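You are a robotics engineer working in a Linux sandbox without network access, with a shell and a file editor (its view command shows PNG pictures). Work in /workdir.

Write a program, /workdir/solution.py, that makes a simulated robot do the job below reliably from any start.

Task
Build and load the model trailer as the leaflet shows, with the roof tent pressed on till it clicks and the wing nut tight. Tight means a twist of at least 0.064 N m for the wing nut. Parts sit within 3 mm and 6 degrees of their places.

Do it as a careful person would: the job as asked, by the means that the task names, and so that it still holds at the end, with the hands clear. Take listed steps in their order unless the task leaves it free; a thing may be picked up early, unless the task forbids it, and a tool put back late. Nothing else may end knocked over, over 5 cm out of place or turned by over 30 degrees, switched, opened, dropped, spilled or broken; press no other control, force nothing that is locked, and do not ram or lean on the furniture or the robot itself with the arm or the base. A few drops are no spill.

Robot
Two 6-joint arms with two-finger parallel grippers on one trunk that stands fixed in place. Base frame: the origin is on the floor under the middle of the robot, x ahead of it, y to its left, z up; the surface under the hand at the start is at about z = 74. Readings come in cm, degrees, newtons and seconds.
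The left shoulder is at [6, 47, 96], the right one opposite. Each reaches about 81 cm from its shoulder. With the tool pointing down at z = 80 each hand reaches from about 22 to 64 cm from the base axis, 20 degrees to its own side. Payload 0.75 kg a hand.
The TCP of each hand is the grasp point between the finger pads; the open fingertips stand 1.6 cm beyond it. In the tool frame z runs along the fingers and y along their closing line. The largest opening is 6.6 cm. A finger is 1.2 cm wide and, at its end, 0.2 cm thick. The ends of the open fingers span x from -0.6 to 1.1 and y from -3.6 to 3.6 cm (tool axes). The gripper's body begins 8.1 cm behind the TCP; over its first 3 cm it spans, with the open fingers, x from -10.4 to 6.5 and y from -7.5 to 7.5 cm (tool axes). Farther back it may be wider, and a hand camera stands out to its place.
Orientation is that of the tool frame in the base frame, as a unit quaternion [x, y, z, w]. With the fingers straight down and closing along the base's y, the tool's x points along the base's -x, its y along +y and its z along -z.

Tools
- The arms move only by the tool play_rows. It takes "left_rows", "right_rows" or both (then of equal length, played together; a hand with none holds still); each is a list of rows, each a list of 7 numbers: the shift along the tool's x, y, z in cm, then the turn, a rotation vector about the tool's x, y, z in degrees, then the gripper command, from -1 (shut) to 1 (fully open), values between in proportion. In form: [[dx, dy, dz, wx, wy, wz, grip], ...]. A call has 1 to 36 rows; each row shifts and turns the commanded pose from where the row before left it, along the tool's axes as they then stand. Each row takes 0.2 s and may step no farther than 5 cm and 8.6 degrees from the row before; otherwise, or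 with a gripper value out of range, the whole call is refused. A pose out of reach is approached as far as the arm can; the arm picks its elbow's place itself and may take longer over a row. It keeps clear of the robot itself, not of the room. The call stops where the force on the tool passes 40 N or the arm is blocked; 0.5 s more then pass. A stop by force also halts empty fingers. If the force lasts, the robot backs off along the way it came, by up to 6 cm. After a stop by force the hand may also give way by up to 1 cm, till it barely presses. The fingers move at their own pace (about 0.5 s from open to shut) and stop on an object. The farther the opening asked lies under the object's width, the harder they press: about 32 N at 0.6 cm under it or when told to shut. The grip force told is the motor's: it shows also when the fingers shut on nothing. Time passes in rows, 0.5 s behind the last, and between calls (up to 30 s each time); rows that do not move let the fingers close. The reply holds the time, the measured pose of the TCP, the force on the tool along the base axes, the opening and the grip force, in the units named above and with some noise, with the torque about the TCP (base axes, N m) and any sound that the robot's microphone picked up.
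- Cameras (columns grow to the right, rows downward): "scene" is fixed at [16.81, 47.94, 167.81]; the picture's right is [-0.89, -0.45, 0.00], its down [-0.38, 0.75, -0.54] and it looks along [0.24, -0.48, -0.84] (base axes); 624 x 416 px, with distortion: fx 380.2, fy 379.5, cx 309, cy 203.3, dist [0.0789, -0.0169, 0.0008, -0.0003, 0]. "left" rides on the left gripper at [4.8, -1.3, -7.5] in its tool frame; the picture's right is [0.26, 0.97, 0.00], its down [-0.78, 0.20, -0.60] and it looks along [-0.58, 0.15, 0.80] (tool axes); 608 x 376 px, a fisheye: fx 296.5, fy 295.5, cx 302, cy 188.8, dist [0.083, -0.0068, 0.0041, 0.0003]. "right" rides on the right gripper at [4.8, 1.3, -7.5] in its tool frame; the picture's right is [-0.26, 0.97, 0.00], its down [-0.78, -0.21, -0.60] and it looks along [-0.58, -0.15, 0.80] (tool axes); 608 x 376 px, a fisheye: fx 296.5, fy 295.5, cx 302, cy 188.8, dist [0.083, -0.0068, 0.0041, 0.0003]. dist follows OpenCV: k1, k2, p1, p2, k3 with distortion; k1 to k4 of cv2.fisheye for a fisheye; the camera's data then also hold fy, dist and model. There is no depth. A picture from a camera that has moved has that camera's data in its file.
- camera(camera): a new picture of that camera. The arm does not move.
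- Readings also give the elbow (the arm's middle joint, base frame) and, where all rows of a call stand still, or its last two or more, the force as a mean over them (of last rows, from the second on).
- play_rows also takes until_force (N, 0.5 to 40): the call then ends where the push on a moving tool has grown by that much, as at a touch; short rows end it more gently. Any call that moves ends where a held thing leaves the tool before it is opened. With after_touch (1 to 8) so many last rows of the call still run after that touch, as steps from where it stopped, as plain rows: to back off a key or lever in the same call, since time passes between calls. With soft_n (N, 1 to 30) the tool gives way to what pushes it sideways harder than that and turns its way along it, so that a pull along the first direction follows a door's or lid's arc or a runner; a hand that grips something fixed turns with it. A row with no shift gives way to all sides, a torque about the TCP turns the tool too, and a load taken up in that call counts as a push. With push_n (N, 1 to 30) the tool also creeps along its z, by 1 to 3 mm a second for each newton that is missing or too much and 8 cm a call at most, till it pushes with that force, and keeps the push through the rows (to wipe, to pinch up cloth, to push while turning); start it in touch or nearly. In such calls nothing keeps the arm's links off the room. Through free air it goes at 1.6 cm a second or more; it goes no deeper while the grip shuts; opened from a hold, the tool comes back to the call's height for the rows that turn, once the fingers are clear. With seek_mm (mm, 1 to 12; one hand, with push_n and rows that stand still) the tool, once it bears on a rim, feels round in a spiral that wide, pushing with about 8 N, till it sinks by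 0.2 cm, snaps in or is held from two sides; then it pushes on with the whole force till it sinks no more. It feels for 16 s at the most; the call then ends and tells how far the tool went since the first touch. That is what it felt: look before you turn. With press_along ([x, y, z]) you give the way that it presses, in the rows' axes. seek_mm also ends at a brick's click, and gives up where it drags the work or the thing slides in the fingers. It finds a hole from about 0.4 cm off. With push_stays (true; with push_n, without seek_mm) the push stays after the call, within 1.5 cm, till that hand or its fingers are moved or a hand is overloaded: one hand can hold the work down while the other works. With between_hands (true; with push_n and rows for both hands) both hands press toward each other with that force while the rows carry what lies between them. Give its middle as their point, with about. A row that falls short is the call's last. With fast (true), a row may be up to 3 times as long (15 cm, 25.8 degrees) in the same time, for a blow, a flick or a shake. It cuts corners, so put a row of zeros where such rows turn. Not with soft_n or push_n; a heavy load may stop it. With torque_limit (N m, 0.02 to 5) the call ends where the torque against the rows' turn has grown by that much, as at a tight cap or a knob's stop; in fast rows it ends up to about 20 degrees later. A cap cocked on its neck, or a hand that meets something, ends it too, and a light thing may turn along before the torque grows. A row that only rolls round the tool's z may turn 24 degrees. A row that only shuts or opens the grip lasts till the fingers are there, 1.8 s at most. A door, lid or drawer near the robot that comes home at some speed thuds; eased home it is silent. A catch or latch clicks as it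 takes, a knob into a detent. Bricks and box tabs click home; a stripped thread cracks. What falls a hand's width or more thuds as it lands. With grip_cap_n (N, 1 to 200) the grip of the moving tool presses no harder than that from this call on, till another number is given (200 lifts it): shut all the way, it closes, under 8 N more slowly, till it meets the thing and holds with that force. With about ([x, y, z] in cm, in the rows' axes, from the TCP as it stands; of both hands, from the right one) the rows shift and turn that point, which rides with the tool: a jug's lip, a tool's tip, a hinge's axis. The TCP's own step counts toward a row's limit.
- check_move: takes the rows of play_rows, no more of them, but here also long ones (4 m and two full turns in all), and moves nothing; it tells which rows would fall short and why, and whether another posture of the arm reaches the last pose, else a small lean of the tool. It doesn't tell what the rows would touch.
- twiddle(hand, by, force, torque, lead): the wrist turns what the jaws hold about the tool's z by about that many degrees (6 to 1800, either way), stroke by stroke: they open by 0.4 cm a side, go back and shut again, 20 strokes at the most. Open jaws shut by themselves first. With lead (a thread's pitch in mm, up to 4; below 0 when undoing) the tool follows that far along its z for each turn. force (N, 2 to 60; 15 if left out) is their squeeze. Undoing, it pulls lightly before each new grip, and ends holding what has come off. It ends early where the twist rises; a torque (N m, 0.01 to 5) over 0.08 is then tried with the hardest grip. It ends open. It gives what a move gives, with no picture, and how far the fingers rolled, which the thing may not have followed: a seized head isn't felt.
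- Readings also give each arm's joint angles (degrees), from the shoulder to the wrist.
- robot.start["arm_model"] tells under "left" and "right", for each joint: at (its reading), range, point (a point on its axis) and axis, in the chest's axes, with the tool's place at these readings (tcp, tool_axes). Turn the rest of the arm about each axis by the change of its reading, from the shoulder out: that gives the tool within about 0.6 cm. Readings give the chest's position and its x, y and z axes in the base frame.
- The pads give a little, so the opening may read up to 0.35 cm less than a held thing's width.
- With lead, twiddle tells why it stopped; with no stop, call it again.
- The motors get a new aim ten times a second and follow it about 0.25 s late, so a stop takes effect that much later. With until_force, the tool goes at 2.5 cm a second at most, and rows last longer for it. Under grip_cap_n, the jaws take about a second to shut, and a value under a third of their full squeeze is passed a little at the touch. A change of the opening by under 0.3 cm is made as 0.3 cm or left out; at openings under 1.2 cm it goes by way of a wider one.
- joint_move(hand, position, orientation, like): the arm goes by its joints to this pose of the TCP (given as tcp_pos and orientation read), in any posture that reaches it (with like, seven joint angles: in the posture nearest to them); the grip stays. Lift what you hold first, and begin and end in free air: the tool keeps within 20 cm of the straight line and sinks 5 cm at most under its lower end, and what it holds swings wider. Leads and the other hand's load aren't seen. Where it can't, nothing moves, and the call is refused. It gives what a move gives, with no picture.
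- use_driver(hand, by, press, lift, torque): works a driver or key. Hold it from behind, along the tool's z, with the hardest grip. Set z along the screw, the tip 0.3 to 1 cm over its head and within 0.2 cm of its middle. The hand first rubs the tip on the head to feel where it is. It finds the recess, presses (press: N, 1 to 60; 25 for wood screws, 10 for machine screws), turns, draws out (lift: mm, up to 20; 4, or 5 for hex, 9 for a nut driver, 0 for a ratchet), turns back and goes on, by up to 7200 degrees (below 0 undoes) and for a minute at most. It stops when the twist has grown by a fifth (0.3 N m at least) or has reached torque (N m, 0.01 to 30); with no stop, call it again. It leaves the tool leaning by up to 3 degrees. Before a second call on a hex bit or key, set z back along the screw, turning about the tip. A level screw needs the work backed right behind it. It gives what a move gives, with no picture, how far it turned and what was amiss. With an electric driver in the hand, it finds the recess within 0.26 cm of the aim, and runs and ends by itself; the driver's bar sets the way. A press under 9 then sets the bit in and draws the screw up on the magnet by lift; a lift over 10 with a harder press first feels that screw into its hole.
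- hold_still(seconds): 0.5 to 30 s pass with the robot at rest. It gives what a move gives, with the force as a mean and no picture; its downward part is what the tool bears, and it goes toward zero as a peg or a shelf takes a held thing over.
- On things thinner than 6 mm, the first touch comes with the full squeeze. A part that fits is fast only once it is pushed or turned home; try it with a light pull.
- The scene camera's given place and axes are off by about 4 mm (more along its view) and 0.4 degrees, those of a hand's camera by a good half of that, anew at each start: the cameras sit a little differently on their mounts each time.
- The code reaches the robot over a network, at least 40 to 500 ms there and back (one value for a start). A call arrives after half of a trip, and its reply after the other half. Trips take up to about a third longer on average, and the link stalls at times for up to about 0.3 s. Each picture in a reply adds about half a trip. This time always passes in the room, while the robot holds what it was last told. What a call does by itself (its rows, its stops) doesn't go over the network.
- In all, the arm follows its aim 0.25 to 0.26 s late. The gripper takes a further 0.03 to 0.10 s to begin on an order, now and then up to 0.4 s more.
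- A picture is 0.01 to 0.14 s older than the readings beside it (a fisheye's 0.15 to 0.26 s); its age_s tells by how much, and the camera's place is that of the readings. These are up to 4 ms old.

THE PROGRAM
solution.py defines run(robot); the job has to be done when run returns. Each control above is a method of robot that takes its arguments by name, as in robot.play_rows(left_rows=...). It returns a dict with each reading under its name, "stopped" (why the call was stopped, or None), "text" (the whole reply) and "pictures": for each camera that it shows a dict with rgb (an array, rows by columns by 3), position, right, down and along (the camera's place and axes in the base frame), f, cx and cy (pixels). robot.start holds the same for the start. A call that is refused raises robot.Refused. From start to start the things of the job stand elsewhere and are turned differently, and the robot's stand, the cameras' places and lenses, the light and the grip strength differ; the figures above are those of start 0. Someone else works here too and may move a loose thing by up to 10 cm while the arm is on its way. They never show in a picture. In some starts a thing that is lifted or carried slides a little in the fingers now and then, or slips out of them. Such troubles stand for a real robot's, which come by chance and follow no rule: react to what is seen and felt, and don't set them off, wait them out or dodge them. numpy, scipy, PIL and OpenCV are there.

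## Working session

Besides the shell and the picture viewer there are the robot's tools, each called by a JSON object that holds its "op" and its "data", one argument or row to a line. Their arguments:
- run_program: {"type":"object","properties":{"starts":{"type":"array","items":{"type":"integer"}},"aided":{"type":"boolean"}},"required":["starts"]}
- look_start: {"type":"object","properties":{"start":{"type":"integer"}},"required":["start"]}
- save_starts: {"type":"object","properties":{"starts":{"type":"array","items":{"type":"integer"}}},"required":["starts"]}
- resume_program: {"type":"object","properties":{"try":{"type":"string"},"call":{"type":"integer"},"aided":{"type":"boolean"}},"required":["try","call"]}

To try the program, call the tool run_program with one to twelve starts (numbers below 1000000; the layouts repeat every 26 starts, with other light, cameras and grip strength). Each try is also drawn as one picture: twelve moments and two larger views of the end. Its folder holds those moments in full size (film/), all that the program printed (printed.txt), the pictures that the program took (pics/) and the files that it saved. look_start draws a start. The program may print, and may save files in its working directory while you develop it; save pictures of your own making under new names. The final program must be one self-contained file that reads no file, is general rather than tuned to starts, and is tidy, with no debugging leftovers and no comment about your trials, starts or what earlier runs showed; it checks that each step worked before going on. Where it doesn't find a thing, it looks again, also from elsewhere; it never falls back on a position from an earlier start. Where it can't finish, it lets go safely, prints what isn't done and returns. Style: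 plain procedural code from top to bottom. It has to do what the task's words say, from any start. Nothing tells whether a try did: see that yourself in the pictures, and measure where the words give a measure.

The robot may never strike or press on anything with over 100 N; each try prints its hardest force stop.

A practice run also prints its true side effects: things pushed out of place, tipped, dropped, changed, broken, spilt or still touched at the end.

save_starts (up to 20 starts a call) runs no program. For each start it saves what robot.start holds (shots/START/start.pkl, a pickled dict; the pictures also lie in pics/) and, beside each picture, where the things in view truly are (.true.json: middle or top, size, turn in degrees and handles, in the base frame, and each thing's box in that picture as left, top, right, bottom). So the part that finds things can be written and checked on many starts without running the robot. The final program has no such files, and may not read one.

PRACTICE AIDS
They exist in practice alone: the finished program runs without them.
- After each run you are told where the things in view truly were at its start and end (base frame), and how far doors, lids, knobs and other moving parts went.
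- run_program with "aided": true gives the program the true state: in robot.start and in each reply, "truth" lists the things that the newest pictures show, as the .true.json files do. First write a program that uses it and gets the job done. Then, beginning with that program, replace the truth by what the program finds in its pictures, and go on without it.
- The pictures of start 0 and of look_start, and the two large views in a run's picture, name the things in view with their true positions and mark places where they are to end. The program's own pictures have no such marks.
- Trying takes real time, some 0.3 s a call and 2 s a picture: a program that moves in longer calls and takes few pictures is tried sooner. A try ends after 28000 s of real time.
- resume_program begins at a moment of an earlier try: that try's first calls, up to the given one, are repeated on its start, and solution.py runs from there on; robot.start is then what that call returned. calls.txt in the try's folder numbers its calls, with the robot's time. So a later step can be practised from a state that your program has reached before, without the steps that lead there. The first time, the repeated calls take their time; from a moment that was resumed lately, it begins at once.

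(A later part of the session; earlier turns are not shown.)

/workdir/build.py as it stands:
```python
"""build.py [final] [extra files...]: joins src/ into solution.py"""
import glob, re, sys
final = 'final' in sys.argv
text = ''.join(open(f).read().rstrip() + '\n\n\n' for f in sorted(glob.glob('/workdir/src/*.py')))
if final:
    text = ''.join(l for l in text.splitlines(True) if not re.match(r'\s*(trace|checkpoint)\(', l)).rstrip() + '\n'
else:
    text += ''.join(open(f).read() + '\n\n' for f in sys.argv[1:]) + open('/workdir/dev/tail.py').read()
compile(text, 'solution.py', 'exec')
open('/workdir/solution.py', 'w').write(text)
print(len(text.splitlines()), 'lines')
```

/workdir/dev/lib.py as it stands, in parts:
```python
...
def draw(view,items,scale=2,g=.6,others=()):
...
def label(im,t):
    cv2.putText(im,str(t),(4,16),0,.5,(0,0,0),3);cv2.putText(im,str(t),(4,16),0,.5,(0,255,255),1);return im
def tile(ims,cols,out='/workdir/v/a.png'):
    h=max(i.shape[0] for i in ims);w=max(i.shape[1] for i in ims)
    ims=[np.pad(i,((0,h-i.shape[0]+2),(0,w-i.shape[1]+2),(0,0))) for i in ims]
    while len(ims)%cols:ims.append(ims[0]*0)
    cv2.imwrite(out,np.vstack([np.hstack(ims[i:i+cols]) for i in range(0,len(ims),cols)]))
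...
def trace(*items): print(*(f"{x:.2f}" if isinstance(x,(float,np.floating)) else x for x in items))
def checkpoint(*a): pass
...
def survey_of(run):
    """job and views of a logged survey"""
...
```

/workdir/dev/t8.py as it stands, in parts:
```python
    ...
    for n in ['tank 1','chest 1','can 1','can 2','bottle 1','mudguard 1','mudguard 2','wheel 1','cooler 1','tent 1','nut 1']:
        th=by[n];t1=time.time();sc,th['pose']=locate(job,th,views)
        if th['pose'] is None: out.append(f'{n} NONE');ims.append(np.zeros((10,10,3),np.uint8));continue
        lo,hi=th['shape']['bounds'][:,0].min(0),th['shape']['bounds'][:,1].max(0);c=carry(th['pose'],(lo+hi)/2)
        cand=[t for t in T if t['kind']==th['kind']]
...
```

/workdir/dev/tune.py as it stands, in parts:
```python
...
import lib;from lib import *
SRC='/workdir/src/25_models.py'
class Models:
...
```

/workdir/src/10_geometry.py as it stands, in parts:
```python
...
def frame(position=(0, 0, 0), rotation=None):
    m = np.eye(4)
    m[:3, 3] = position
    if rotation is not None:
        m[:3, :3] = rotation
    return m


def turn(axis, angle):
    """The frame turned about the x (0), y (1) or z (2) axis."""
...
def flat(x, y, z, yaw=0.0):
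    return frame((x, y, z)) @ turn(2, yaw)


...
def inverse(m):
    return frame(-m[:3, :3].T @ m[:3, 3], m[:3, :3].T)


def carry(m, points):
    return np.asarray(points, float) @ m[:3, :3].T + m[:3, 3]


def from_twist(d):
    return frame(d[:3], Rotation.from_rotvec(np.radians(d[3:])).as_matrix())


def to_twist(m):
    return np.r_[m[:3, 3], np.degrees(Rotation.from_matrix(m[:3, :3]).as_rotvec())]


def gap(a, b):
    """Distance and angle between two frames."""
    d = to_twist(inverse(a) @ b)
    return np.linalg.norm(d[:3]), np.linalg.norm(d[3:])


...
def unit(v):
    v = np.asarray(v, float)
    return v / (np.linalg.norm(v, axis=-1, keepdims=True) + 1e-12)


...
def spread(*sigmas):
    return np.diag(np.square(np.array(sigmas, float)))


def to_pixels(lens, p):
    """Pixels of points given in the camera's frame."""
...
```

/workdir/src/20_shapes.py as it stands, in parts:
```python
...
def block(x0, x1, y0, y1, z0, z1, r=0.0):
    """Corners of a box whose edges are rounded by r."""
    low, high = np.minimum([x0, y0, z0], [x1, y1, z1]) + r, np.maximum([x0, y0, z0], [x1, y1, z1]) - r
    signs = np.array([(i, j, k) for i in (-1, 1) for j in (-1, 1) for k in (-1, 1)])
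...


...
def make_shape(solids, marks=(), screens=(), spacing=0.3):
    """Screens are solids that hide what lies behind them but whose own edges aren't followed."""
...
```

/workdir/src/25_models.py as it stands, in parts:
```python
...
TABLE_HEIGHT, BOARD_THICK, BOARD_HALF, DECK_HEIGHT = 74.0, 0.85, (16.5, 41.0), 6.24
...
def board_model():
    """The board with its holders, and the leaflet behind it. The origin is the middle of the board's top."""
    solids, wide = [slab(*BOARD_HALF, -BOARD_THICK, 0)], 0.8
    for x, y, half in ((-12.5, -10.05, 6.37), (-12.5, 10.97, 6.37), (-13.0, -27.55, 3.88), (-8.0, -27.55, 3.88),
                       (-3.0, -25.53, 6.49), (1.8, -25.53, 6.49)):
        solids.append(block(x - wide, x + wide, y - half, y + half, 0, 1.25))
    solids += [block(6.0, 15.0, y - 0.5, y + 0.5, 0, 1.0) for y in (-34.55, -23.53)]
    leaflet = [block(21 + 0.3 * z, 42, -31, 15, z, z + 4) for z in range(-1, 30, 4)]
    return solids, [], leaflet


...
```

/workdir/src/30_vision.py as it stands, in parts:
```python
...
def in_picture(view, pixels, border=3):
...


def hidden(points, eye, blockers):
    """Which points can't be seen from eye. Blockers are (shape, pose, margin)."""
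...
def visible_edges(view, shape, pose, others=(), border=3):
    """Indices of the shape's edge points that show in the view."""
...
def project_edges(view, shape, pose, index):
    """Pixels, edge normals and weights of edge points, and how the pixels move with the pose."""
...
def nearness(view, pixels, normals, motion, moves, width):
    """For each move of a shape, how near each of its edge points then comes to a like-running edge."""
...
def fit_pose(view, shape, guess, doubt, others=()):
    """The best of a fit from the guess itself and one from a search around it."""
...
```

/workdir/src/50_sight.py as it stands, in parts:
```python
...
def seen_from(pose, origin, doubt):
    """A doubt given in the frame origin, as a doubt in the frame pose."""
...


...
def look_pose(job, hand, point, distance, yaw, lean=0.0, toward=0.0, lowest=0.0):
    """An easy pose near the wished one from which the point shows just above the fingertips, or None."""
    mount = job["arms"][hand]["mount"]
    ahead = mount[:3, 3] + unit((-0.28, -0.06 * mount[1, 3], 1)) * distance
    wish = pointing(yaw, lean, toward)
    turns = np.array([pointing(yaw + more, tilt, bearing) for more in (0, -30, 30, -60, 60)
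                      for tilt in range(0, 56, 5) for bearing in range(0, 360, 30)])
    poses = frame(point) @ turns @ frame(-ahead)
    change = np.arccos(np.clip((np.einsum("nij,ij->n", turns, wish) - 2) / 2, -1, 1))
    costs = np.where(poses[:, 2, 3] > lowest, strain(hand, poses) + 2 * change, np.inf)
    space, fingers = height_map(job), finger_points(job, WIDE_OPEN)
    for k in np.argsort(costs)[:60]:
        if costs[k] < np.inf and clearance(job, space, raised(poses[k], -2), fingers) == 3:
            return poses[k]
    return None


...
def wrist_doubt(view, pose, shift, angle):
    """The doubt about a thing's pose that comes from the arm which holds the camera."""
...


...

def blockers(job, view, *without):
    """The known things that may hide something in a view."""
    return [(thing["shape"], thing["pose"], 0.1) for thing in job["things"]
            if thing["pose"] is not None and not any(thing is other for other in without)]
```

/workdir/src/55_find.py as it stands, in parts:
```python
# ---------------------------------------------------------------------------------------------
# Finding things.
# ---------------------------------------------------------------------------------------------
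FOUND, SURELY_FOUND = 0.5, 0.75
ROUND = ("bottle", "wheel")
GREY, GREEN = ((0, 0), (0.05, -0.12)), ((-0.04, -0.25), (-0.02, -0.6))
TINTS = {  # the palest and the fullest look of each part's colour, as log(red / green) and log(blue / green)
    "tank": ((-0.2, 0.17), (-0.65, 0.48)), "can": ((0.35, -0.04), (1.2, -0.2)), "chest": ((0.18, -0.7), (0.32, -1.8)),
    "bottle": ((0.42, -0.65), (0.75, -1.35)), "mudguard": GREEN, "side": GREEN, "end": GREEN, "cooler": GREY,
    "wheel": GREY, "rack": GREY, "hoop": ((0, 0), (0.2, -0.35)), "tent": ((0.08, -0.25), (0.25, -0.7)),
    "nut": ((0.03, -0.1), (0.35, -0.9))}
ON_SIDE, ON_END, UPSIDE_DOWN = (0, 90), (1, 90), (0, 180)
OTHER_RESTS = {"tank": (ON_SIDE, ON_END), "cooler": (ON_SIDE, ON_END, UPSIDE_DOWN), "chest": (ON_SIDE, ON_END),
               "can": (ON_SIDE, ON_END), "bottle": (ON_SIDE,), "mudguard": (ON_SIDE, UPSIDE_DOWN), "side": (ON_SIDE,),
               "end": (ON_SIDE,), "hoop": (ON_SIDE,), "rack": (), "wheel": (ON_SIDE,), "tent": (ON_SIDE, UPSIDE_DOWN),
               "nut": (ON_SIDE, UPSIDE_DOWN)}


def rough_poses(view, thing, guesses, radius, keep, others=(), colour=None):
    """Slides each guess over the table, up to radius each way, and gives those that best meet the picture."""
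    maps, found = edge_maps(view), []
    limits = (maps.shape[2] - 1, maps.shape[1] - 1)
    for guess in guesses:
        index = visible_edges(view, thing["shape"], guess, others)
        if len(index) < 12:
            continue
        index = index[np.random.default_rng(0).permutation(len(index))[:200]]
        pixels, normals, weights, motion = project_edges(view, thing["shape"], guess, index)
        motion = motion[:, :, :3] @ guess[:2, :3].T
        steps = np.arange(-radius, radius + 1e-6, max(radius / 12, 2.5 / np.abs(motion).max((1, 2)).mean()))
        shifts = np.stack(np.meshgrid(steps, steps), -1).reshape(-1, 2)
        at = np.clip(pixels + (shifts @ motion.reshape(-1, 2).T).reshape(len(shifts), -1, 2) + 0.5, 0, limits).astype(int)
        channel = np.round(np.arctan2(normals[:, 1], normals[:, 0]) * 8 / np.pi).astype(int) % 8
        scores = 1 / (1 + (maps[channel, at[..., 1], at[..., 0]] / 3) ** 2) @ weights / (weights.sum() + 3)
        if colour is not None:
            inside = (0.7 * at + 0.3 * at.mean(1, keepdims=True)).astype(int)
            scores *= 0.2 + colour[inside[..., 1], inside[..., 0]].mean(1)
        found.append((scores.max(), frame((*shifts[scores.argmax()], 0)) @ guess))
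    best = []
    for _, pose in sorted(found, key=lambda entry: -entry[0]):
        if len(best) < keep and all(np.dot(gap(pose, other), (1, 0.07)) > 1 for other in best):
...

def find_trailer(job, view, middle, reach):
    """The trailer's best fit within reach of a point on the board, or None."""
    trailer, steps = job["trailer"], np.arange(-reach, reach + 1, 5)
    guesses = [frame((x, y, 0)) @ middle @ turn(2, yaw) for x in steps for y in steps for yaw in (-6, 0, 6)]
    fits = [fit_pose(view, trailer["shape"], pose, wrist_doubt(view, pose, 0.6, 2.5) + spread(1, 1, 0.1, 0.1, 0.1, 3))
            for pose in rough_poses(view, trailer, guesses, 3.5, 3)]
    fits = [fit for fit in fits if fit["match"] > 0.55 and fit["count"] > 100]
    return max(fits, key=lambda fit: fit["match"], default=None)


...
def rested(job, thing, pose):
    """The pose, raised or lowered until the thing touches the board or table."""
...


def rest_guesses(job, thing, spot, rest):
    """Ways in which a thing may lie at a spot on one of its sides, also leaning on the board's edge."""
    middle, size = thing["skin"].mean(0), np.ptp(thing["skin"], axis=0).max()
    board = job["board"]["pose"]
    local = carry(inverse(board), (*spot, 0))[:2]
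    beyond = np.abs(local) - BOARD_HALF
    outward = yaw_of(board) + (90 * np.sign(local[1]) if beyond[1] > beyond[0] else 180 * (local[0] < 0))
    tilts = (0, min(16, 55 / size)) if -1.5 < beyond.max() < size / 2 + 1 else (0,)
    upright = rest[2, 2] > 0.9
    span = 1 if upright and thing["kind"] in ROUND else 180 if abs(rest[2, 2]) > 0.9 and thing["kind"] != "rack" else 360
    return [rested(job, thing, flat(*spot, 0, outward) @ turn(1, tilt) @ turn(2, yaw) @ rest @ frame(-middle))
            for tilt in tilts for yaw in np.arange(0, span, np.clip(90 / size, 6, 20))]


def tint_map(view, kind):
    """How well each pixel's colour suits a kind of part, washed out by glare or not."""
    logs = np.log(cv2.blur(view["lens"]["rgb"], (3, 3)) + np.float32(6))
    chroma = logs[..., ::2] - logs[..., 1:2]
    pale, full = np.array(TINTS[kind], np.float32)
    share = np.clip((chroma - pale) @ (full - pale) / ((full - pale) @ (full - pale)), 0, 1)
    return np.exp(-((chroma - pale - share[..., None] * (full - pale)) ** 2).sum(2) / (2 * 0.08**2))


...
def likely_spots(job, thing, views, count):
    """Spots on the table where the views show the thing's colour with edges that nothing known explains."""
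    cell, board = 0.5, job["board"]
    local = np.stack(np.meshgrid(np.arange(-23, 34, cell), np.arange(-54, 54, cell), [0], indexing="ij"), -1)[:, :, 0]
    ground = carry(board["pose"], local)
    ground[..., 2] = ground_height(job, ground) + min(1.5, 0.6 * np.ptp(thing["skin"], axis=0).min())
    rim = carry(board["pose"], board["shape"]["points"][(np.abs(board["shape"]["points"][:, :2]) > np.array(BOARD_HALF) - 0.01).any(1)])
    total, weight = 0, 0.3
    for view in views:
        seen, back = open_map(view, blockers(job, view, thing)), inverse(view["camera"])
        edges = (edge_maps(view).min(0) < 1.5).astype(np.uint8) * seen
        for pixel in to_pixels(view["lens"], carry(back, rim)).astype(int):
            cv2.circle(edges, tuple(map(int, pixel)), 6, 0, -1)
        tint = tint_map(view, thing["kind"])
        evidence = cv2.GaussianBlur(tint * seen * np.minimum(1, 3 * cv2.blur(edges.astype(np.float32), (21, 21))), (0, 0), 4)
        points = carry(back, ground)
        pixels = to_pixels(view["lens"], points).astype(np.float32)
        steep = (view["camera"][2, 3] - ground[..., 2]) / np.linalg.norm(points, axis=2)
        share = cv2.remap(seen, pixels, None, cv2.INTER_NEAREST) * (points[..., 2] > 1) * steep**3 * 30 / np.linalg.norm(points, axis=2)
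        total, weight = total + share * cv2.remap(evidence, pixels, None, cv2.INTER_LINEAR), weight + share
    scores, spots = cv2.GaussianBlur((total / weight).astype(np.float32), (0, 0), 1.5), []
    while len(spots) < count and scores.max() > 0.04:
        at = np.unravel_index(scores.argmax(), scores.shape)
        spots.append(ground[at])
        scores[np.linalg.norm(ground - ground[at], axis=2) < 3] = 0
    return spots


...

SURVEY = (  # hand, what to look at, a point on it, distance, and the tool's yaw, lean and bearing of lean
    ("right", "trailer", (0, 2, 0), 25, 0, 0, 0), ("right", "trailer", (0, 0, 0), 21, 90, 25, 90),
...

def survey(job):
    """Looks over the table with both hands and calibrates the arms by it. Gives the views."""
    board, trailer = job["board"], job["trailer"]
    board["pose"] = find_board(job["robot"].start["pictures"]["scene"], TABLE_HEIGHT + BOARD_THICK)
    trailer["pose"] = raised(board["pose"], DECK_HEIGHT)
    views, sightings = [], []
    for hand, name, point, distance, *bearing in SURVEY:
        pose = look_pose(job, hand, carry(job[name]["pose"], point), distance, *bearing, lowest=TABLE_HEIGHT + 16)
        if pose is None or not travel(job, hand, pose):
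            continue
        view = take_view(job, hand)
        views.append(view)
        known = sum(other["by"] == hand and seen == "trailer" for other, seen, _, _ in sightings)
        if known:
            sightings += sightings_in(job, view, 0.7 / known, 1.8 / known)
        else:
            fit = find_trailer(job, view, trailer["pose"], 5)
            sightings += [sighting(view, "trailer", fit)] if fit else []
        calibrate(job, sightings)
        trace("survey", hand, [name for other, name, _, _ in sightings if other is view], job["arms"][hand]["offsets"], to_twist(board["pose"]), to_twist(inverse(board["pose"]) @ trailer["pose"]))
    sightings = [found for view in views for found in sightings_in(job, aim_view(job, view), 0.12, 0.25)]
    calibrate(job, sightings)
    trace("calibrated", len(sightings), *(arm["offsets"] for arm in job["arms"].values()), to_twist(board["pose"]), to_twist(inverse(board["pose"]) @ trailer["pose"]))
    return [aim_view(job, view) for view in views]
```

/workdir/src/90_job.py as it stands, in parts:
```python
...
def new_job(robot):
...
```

```bash
cd /workdir; python3 - <<'E'
p='src/55_find.py';s=open(p).read()
head='''# ---------------------------------------------------------------------------------------------
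# Finding things.
# ---------------------------------------------------------------------------------------------
FOUND, SURELY_FOUND, GRID = 0.5, 0.7, 0.3
ROUND = ("bottle", "wheel")
GREY, GREEN = ((0, 0), (0.05, -0.12)), ((-0.04, -0.25), (-0.02, -0.6))
TINTS = {  # the palest and the fullest look of each part's colour, as log(red / green) and log(blue / green)
    "tank": ((-0.2, 0.17), (-0.65, 0.48)), "can": ((0.35, -0.04), (1.2, -0.2)), "chest": ((0.18, -0.7), (0.32, -1.8)),
    "bottle": ((0.42, -0.65), (0.75, -1.35)), "mudguard": GREEN, "side": GREEN, "end": GREEN,
    "cooler": ((0, 0), (0.08, -0.17)), "wheel": GREY, "rack": GREY, "hoop": ((0, 0), (0.2, -0.35)),
    "tent": ((0.08, -0.25), (0.25, -0.7)), "nut": ((0.03, -0.1), (0.35, -0.9))}
LIGHTNESS = {"cooler": 1, "wheel": -1, "rack": -1}
ON_SIDE, ON_END, UPSIDE_DOWN = turn(0, 90), turn(1, 90), turn(0, 180)
OTHER_RESTS = {"tank": (ON_SIDE, ON_END), "cooler": (ON_SIDE, ON_END, UPSIDE_DOWN), "chest": (ON_SIDE, ON_END),
               "can": (ON_SIDE, ON_END), "bottle": (ON_SIDE,), "mudguard": (ON_SIDE, UPSIDE_DOWN), "side": (ON_SIDE,),
               "end": (ON_SIDE,), "hoop": (ON_SIDE,), "rack": (), "wheel": (ON_SIDE,), "tent": (ON_SIDE, UPSIDE_DOWN),
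               "nut": (ON_SIDE, UPSIDE_DOWN)}


def colours_of(view):
    """For each pixel log(red / green), log(blue / green), and its lightness against the usual one."""
    if "colours" not in view:
        logs = np.log(cv2.blur(view["lens"]["rgb"], (3, 3)) + np.float32(6))
        usual = np.percentile(logs[::4, ::4, 1], 70)
        view["colours"] = np.dstack([logs[..., ::2] - logs[..., 1:2], logs[..., 1] - usual]).astype(np.float32)
    return view["colours"]


def suits(colours, kind):
    """How well colours suit a kind of part, washed out by glare or not."""
    chroma, (pale, full) = colours[..., :2], np.array(TINTS[kind], np.float32)
    share = np.clip((chroma - pale) @ (full - pale) / ((full - pale) @ (full - pale)), 0, 1)
    tint = np.exp(-((chroma - pale - share[..., None] * (full - pale)) ** 2).sum(-1) / (2 * 0.08**2))
    lightness = LIGHTNESS.get(kind, 0)
    if lightness:
        tint *= np.clip(0.3 + 4 * colours[..., 2] if lightness > 0 else -0.6 - 2 * colours[..., 2], 0.1, 1)
    return tint


def surface_pixels(view, thing, pose, others):
    """Pixels that the thing would fill."""
    points = thing["skin"][np.random.default_rng(0).permutation(len(thing["skin"]))[:60]]
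    points = carry(pose, 0.9 * points + 0.1 * points.mean(0))
    pixels = to_pixels(view["lens"], carry(inverse(view["camera"]), points))
    return pixels[in_picture(view, pixels) & ~hidden(points, view["camera"][:3, 3], [*view["hand"], *others])]


def rough_poses(view, thing, guesses, radius, keep, others=()):
    """Slides each guess over the table, up to radius each way, and gives those that best meet the picture."""
    found, tint = [], suits(colours_of(view), thing["kind"]) if thing["kind"] in TINTS else None
    for guess in guesses:
        index = visible_edges(view, thing["shape"], guess, others)
        if len(index) < 12:
            continue
        index = index[np.random.default_rng(0).permutation(len(index))[:200]]
        pixels, normals, weights, motion = project_edges(view, thing["shape"], guess, index)
        motion = motion[:, :, :3] @ guess[:2, :3].T
        steps = np.arange(-radius, radius + 1e-6, max(radius / 12, 2.5 / np.abs(motion).max((1, 2)).mean()))
        shifts = np.stack(np.meshgrid(steps, steps), -1).reshape(-1, 2)
        scores = nearness(view, pixels, normals, motion, shifts, 3) @ weights / (weights.sum() + 3)
        if tint is not None:
            at = (surface_pixels(view, thing, guess, others) + (shifts @ motion.mean(0).T)[:, None]).astype(int)
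            scores *= 0.2 + tint.take(at[..., 1] * tint.shape[1] + at[..., 0], mode="clip").sum(1) / (at.shape[1] + 1)
        found.append((scores.max(), frame((*shifts[scores.argmax()], 0)) @ guess))
    best = []
    for _, pose in sorted(found, key=lambda entry: -entry[0]):
        if len(best) < keep and all(np.dot(gap(pose, other), (1, 0.07)) > 1 for other in best):
            best.append(pose)
    return best


'''
a=s.index('def find_trailer(');b=s.index('def tint_map(')
mid=s[a:b].replace('''    tilts = (0, min(16, 55 / size)) if -1.5 < beyond.max() < size / 2 + 1 else (0,)
''','''    tilts = (0, min(18, 70 / size)) if -1.5 < beyond.max() < size / 2 + 1.5 else (0,)
''')
tail='''def table_grid(job):
    """Points over the board and the table round it, about as high as the middles of loose parts."""
    x, y = np.meshgrid(np.arange(-22.5, 34, GRID), np.arange(-54, 54, GRID), indexing="ij")
    return np.stack([x, y, np.full(x.shape, 0.4)], -1)


def from_above(job, view):
    """A view's colours and edges on the table's grid, and how well it shows each cell."""
    if "above" not in view:
        grid, back = table_grid(job), inverse(view["camera"])
        free = np.ones(view["gx"].shape[:2], np.uint8)
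        for shape, pose, _ in view["hand"]:
            for solid in shape["solids"]:
                local = carry(back @ pose, (solid[:, None] + solid[::2]).reshape(-1, 3) / 2)
                cv2.fillConvexPoly(free, cv2.convexHull(to_pixels(view["lens"], local).astype(np.int32)), 0)
        local = carry(back @ job["board"]["pose"], grid)
        pixels, ranges = to_pixels(view["lens"], local).astype(np.float32), np.linalg.norm(local, axis=2)
        steep = (view["camera"][2, 3] - job["board"]["pose"][2, 3]) / ranges
        free = cv2.remap(cv2.erode(free, np.ones((9, 9), np.uint8)), pixels, None, cv2.INTER_NEAREST)
        strength = np.sqrt((view["gx"] ** 2 + view["gy"] ** 2).sum(2)) / view["floor"]
        edges = cv2.blur(np.clip(strength / 3 - 0.4, 0, 1), (3, 3))
        off_rim = np.abs((np.abs(grid[..., :2]) - BOARD_HALF).max(2)) > 0.7
        view["above"] = (cv2.remap(colours_of(view), pixels, None, cv2.INTER_LINEAR),
                         cv2.remap(edges, pixels, None, cv2.INTER_LINEAR) * off_rim,
                         (free * (local[..., 2] > 1) * steep**3 * 30 / np.maximum(ranges, 20)).astype(np.float32))
    return view["above"]


def spot_scores(job, thing, views):
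    """For each cell of the grid, how much the views show of the thing's colour with edges that nothing known explains."""
    grid, back = table_grid(job), inverse(job["board"]["pose"])
    solids = [carry(back @ pose, solid) for shape, pose, _ in blockers(job, thing) for solid in shape["solids"]]
    total, weight = 0, 0.3
    for view in views:
        colours, edges, share = from_above(job, view)
        eye, free = carry(back, view["camera"][:3, 3]), np.ones(share.shape, np.uint8)
        for solid in solids[1:]:
            cast = eye + (solid - eye) * (eye[2] - grid[0, 0, 2]) / np.maximum(eye[2] - solid[:, 2:], 2)
            cv2.fillConvexPoly(free, cv2.convexHull(((cast - grid[0, 0])[:, 1::-1] / GRID).astype(np.int32)), 0)
        free = cv2.erode(free, np.ones((5, 5), np.uint8)) * (share > 0)
        evidence = suits(colours, thing["kind"]) * np.minimum(1, 4 * cv2.blur(edges * free, (7, 7)))
        total, weight = total + share * free * evidence, weight + share * free
    return cv2.GaussianBlur((total / weight).astype(np.float32), (0, 0), 0.8 / GRID)


def likely_spots(job, thing, views, count):
    scores, grid, spots = spot_scores(job, thing, views), carry(job["board"]["pose"], table_grid(job)), []
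    least = max(0.03, 0.25 * scores.max())
    while len(spots) < count and scores.max() > least:
        spots.append(grid[np.unravel_index(scores.argmax(), scores.shape)])
        scores[np.linalg.norm(grid - spots[-1], axis=2) < 3] = 0
    return spots


def agree(job, thing, pose, doubt, views):
    """Fits a pose to several views in turn. Gives a score of how well they bear it out, and the pose."""
    hits, edges, tints, others = 0, 12, [0.5], blockers(job, thing)
    for view in views:
        slack = wrist_doubt(view, pose, 0.1, 0.25)
        fit = fit_pose(view, thing["shape"], pose, doubt + slack, others)
        if fit["count"] == 0:
            continue
        hits, edges = hits + fit["count"] / (1 + 0.015 * fit["strayed"] ** 2), edges + fit["count"] / fit["match"]
        at = surface_pixels(view, thing, fit["pose"], others).astype(int)
        tints += list(suits(colours_of(view)[at[:, 1], at[:, 0]], thing["kind"]))
        info = np.linalg.inv(np.linalg.inv(fit["info"] / 4 + 1e-4 * np.eye(6)) + slack)
        doubt = np.linalg.inv(np.linalg.inv(doubt) + info)
        pose = pose @ from_twist(doubt @ info @ to_twist(inverse(pose) @ fit["pose"]))
        if hits < 0.4 * (edges - 12):
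            break
    return hits / edges * min(1, 0.6 + np.mean(tints)), pose


def best_views(job, thing, point, views, count):
    """The views that show the space round a point best."""
    cloud = point + 1.5 * unit(np.random.default_rng(0).normal(size=(30, 3))) * (1, 1, 0.2)
    scores = []
    for view in views:
        local = carry(inverse(view["camera"]), cloud)
        shown = in_picture(view, to_pixels(view["lens"], local), 8) & (local[:, 2] > 1)
        shown &= ~hidden(cloud, view["camera"][:3, 3], view["hand"] + blockers(job, thing))
        distance = np.linalg.norm(local[0])
        scores.append(shown.mean() ** 2 * 30 / max(18, distance) * (view["camera"][2, 3] - point[2]) / distance)
    return [views[k] for k in np.argsort(scores)[::-1][:count] if scores[k] > 0.2]


def loose_doubt(pose, thing):
    middle = frame(carry(pose, thing["skin"].mean(0)))
    return seen_from(pose, middle, spread(0.35, 0.35, 0.2, 5, 5, 7))


def locate(job, thing, views, spots):
    """Searches the views for a loose thing at some spots. Gives a score and its pose, or None for that."""
    best = (FOUND, None)
    for spot in spots:
        near = best_views(job, thing, spot, views, 3)
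        for rests in ([np.eye(4)], OTHER_RESTS[thing["kind"]]):
            if not near or best[0] > SURELY_FOUND:
                break
            guesses = [guess for rest in rests for guess in rest_guesses(job, thing, spot[:2], rest)]
            for pose in rough_poses(near[0], thing, guesses, 2.2, 3, blockers(job, thing)):
                pose = rested(job, thing, pose)
                score, pose = agree(job, thing, pose, loose_doubt(pose, thing), near)
                score -= 0.2 * max(0, abs(rested(job, thing, pose)[2, 3] - pose[2, 3]) - 0.3) + 0.03 * (pose[2, 2] < 0.8)
                trace("   try", thing["name"], spot, pose[2, :3], len(near), score, to_twist(pose))
                best = max(best, (score, pose), key=lambda entry: entry[0])
    return best


'''
s=head+mid+tail+s[s.index('SURVEY = ('):]
open(p,'w').write(s)
p='src/50_sight.py';s=open(p).read()
s=s.replace('blockers(job, view, thing)','blockers(job, thing)').replace('def blockers(job, view, *without):','def blockers(job, *without):').replace('may hide something in a view','may hide something')
open(p,'w').write(s)
p='dev/t8.py';s=open(p).read()
s=s.replace("locate(job,th,views)","locate(job,th,views,likely_spots(job,th,views,3))").replace("th['shape']['bounds'][:,0].min(0),th['shape']['bounds'][:,1].max(0)","th['skin'].min(0),th['skin'].max(0)")
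s=s.replace("        th=by[n];t1=time.time();","        th=by[n];t1=time.time()\n        if n[:3] in('nut','coo'): maps.append(label(cv2.applyColorMap(np.clip(spot_scores(job,th,views)*500,0,255).astype(np.uint8),cv2.COLORMAP_JET),f'{s} {n}'))\n        ")
s=s.replace("ims=[]","ims=[];maps=[]")+"tile(maps,4,'/workdir/v/b.png')\n"
open(p,'w').write(s)
E
cd dev; python3 t8.py 011 "[1,6,8,10,11,14]"
```

```text
1 12s 0.85 | 0.81 | 0.50 | 0.52 | 0.74 | 0.75 | 0.62 | tank 0.80 | ches 0.75 | can  0.73 | can  0.70 | bott 0.72 | mudg 0.70 | mudg 0.72 | whee 0.85 | cool 0.76 | tent 0.81 [ -2.44 -40.65   1.23] T1 | nut 1 NONE
6 26s 0.84 | 0.86 | 0.50 | 0.43 | 0.72 | 0.75 | 0.60 | tank 0.82 | ches 0.74 | can  0.77 | can  0.72 | bott 0.57 | mudg 0.55 ERR 1.3 6 | mudg 0.81 | whee 0.81 | cool 0.77 | tent 0.77 [-10.14 -40.6    1.15] T1 | nut 1 NONE
8 30s 0.71 | 0.81 | 0.51 | 0.44 | 0.72 | 0.78 | 0.52 | tank 0.81 | ches 0.72 | can  0.64 | can  0.59 ERR 0.2 84 | bott 0.61 | mudg 0.70 | mudg 0.79 | wheel 1 NONE | cool 0.83 | tent 0.58 [ -8.96 -41.45   1.06] T175 | nut  0.60 [-17.87  21.18  -0.06] T1
10 17s 0.84 | 0.85 | 0.62 | 0.51 | 0.73 | 0.76 | 0.57 | tank 0.88 | ches 0.80 | can  0.77 | can  0.78 | bott 0.73 | mudg 0.81 | mudg 0.77 | wheel 1 NONE | cool 0.84 | tent 0.71 [ -6.1  -40.04   1.15] T1 | nut  0.61 [-10.64  39.12   0.83] T0
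11 21s 0.83 | 0.78 | 0.60 | 0.61 | 0.76 | 0.73 | 0.65 | tank 0.84 | ches 0.80 | can  0.76 | can  0.69 | bott 0.62 | mudg 0.76 | mudg 0.79 | wheel 1 NONE | cool 0.77 | tent 0.71 [-13.99 -41.27   1.1 ] T10 | nut 1 NONE
14 15s 0.83 | 0.85 | 0.57 | 0.58 | 0.68 | 0.73 | 0.56 | tank 0.88 | ches 0.82 | can  0.79 | can  0.78 | bott 0.74 | mudg 0.59 | mudg 0.82 | whee 0.77 | cool 0.73 | tent 0.74 [-10.25 -41.35   1.09] T11 | nut 1 NONE
```

View /workdir/v/b.png

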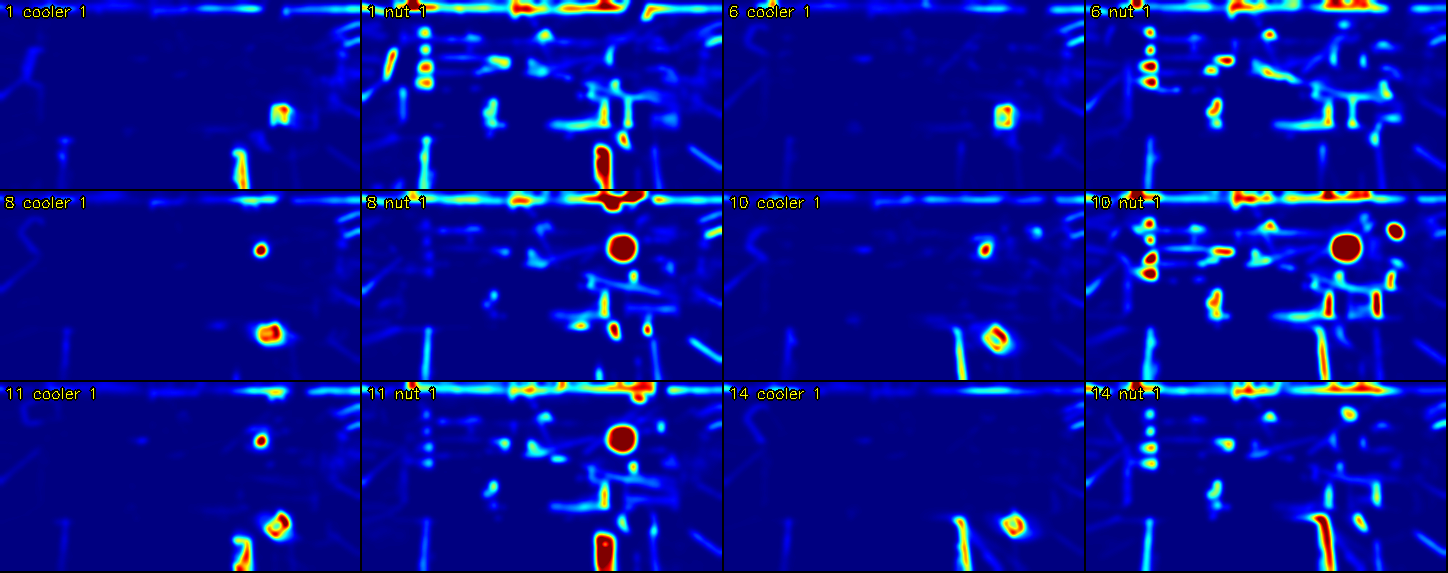

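```bash
cd /workdir/dev; cat > t10.py <<'E'
from lib import *
HOLD={'side 1':(-12.5,-10.05,1.33,90),'side 2':(-12.5,10.95,1.33,90),'end 1':(-13,-27.55,1.33,90),'end 2':(-8,-27.55,1.33,90),'hoop 1':(-3,-25.54,1.33,90),'hoop 2':(1.8,-25.54,1.33,90),'rack 1':(10.53,-29.05,1.08,0)}
job,views=survey_of('011_start10');by={t['name']:t for t in job['things']}
B=job['board']['pose']
leaf=make_shape(board_model()[2])
items=[(job['board']['shape'],B),(leaf,B,(255,0,0))]+[(by[n]['shape'],B@flat(*p)) for n,p in HOLD.items()]
tile([draw(views[i],items,1.5,g=.7) for i in (3,4,9,2)],2)
E
python3 t10.py
```

```text
(no output)
```

View /workdir/v/a.png

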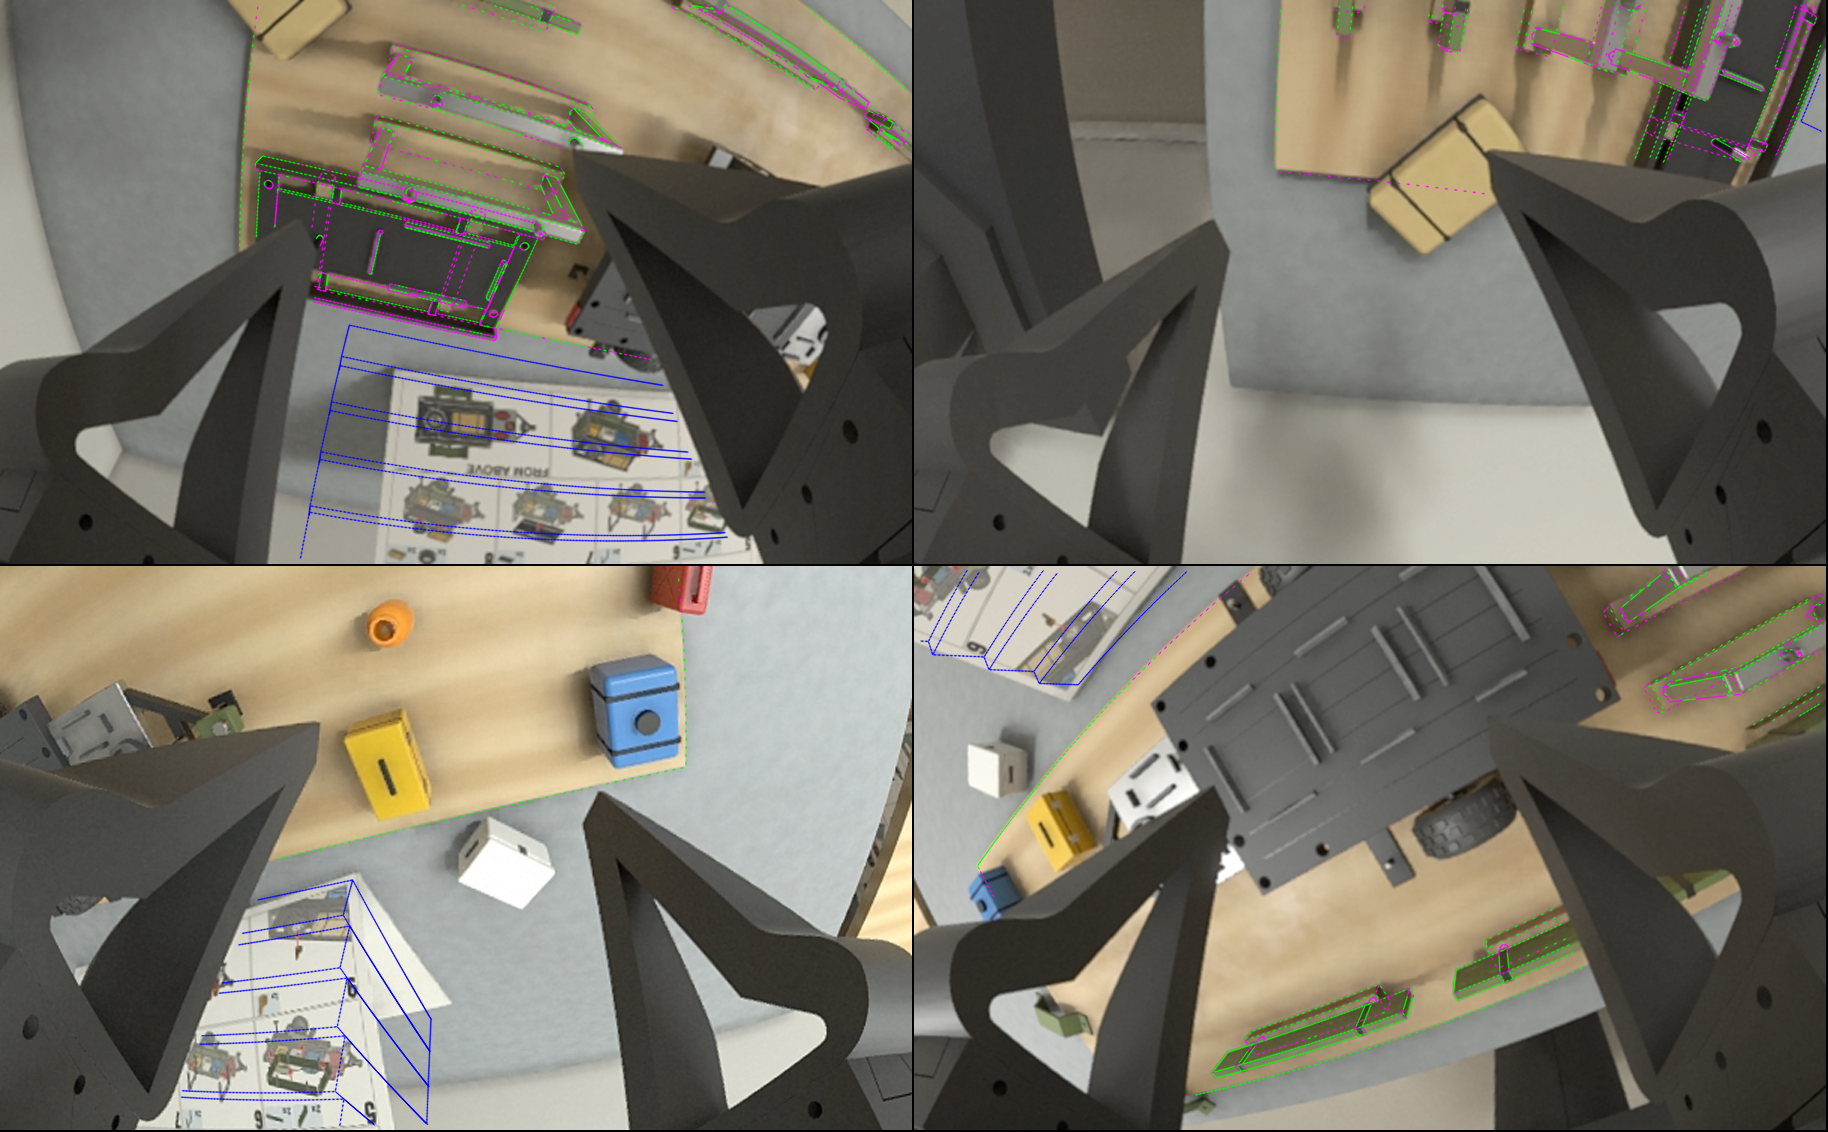

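```bash
cd /workdir; python3 - <<'E'
p='src/55_find.py';s=open(p).read()
s=s.replace('''    best = []
    for _, pose in sorted(found, key=lambda entry: -entry[0]):
        if len(best) < keep and all(np.dot(gap(pose, other), (1, 0.07)) > 1 for other in best):
            best.append(pose)
    return best
''','''    best = []
    for score, pose in sorted(found, key=lambda entry: -entry[0]):
        if len(best) < keep and all(np.dot(gap(pose, other), (1, 0.07)) > 1 for _, other in best):
            best.append((score, pose))
    return best
''')
s=s.replace("for pose in rough_poses(view, trailer, guesses, 3.5, 3)]","for _, pose in rough_poses(view, trailer, guesses, 3.5, 3)]")
s=s.replace('''    return cv2.GaussianBlur((total / weight).astype(np.float32), (0, 0), 0.8 / GRID)
''','''    size = np.ptp(thing["skin"], axis=0).max()
    scores = cv2.GaussianBlur((total / weight).astype(np.float32), (0, 0), min(1.4, 0.25 * size) / GRID)
    length = int(3 * size / GRID)
    return scores - np.maximum(cv2.blur(scores, (length, 1)), cv2.blur(scores, (1, length)))
''')
s=s.replace("least = max(0.03, 0.25 * scores.max())","least = max(0.015, 0.15 * scores.max())")
s=s.replace("edges = cv2.blur(np.clip(strength / 3 - 0.4, 0, 1), (3, 3))","edges = cv2.blur(np.clip(strength / 5 - 0.3, 0, 1), (3, 3))")
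a=s.index('def locate(');b=s.index('def survey(')
s=s[:a]+'''def locate(job, thing, views, spots):
    """Searches the views for a loose thing at some spots. Gives a score and its pose, or None for that."""
    best, others = (FOUND, None), blockers(job, thing)
    seen = [(spot, near) for spot in spots for near in [best_views(job, thing, spot, views, 3)] if near]
    for rests, count in (([np.eye(4)], len(seen)), (OTHER_RESTS[thing["kind"]], 3)):
        rough = []
        for spot, near in seen[:count]:
            guesses = [guess for rest in rests for guess in rest_guesses(job, thing, spot[:2], rest)]
            rough += [(*entry, near) for entry in rough_poses(near[0], thing, guesses, 2.2, 3, others)]
        for rank, (first, pose, near) in enumerate(sorted(rough, key=lambda entry: -entry[0])[:6]):
            pose = rested(job, thing, pose)
            score, pose = agree(job, thing, pose, loose_doubt(pose, thing), near)
            score -= 0.2 * max(0, abs(rested(job, thing, pose)[2, 3] - pose[2, 3]) - 0.3) + 0.03 * (pose[2, 2] < 0.8)
            trace("   try", thing["name"], first, pose[2, :3], len(near), score, to_twist(inverse(job["board"]["pose"]) @ pose))
            best = max(best, (score, pose), key=lambda entry: entry[0])
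            if best[0] > SURELY_FOUND and rank:
                return best
    return best


SURVEY = (  # hand, what to look at, a point on it, distance, and the tool's yaw, lean and bearing of lean
    ("right", "trailer", (0, 0, 0), 25, 0, 0, 0), ("right", "trailer", (0, -2, 0), 21, -60, 30, 0),
    ("right", "board", (-12, -30, 0), 27, -90, 30, 90), ("right", "trailer", (0, -2, 0), 21, 90, 20, 90),
    ("right", "board", (6, -38, 0), 28, 90, 30, -90), ("right", "board", (-8, -42, 0), 27, 120, 30, -60),
    ("right", "trailer", (0, 0, 0), 21, 160, 25, 0),
    ("left", "trailer", (0, 11, 0), 27, -50, 15, -50), ("left", "trailer", (0, 13, 0), 21, -130, 35, -30),
    ("left", "board", (-12, 40, 0), 27, -120, 30, 60), ("left", "board", (-12, 30, 0), 30, -90, 30, 90),
    ("left", "board", (6, 44, 0), 27, -90, 15, 90), ("left", "board", (-12, 22, 0), 30, 0, 15, 180),
    ("left", "trailer", (0, 14, 0), 21, 40, 30, -70), ("left", "board", (0, 22, 0), 30, 90, 30, -90),
    ("left", "board", (18, 38, 0), 27, 130, 30, -50), ("left", "board", (16, 26, 0), 27, 130, 30, -30))


'''+s[b:]
open(p,'w').write(s)
p='src/25_models.py';s=open(p).read()
s=s.replace("block(21 + 0.3 * z, 42, -31, 15, z, z + 4)","block(21.5 + 0.3 * z, 42, -31, 17, z, z + 4)")
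open(p,'w').write(s)
p='src/50_sight.py';s=open(p).read()
s=s.replace("unit((-0.28, -0.06 * mount[1, 3], 1))","unit((-0.38, -0.08 * mount[1, 3], 1))").replace("from which the point shows just above the fingertips","from which the point shows between the fingertips")
open(p,'w').write(s)
p='dev/t8.py';s=open(p).read()
s=s.replace("likely_spots(job,th,views,3)","likely_spots(job,th,views,10 if n[:3]=='nut' else 3)")
open(p,'w').write(s)
E
cat > dev/x_survey2.py <<'E'
def run(robot):
    job = new_job(robot)
    views = survey(job)
    checkpoint(job, "survey")
E
python3 build.py dev/x_survey2.py
```

```text
1296 lines
```

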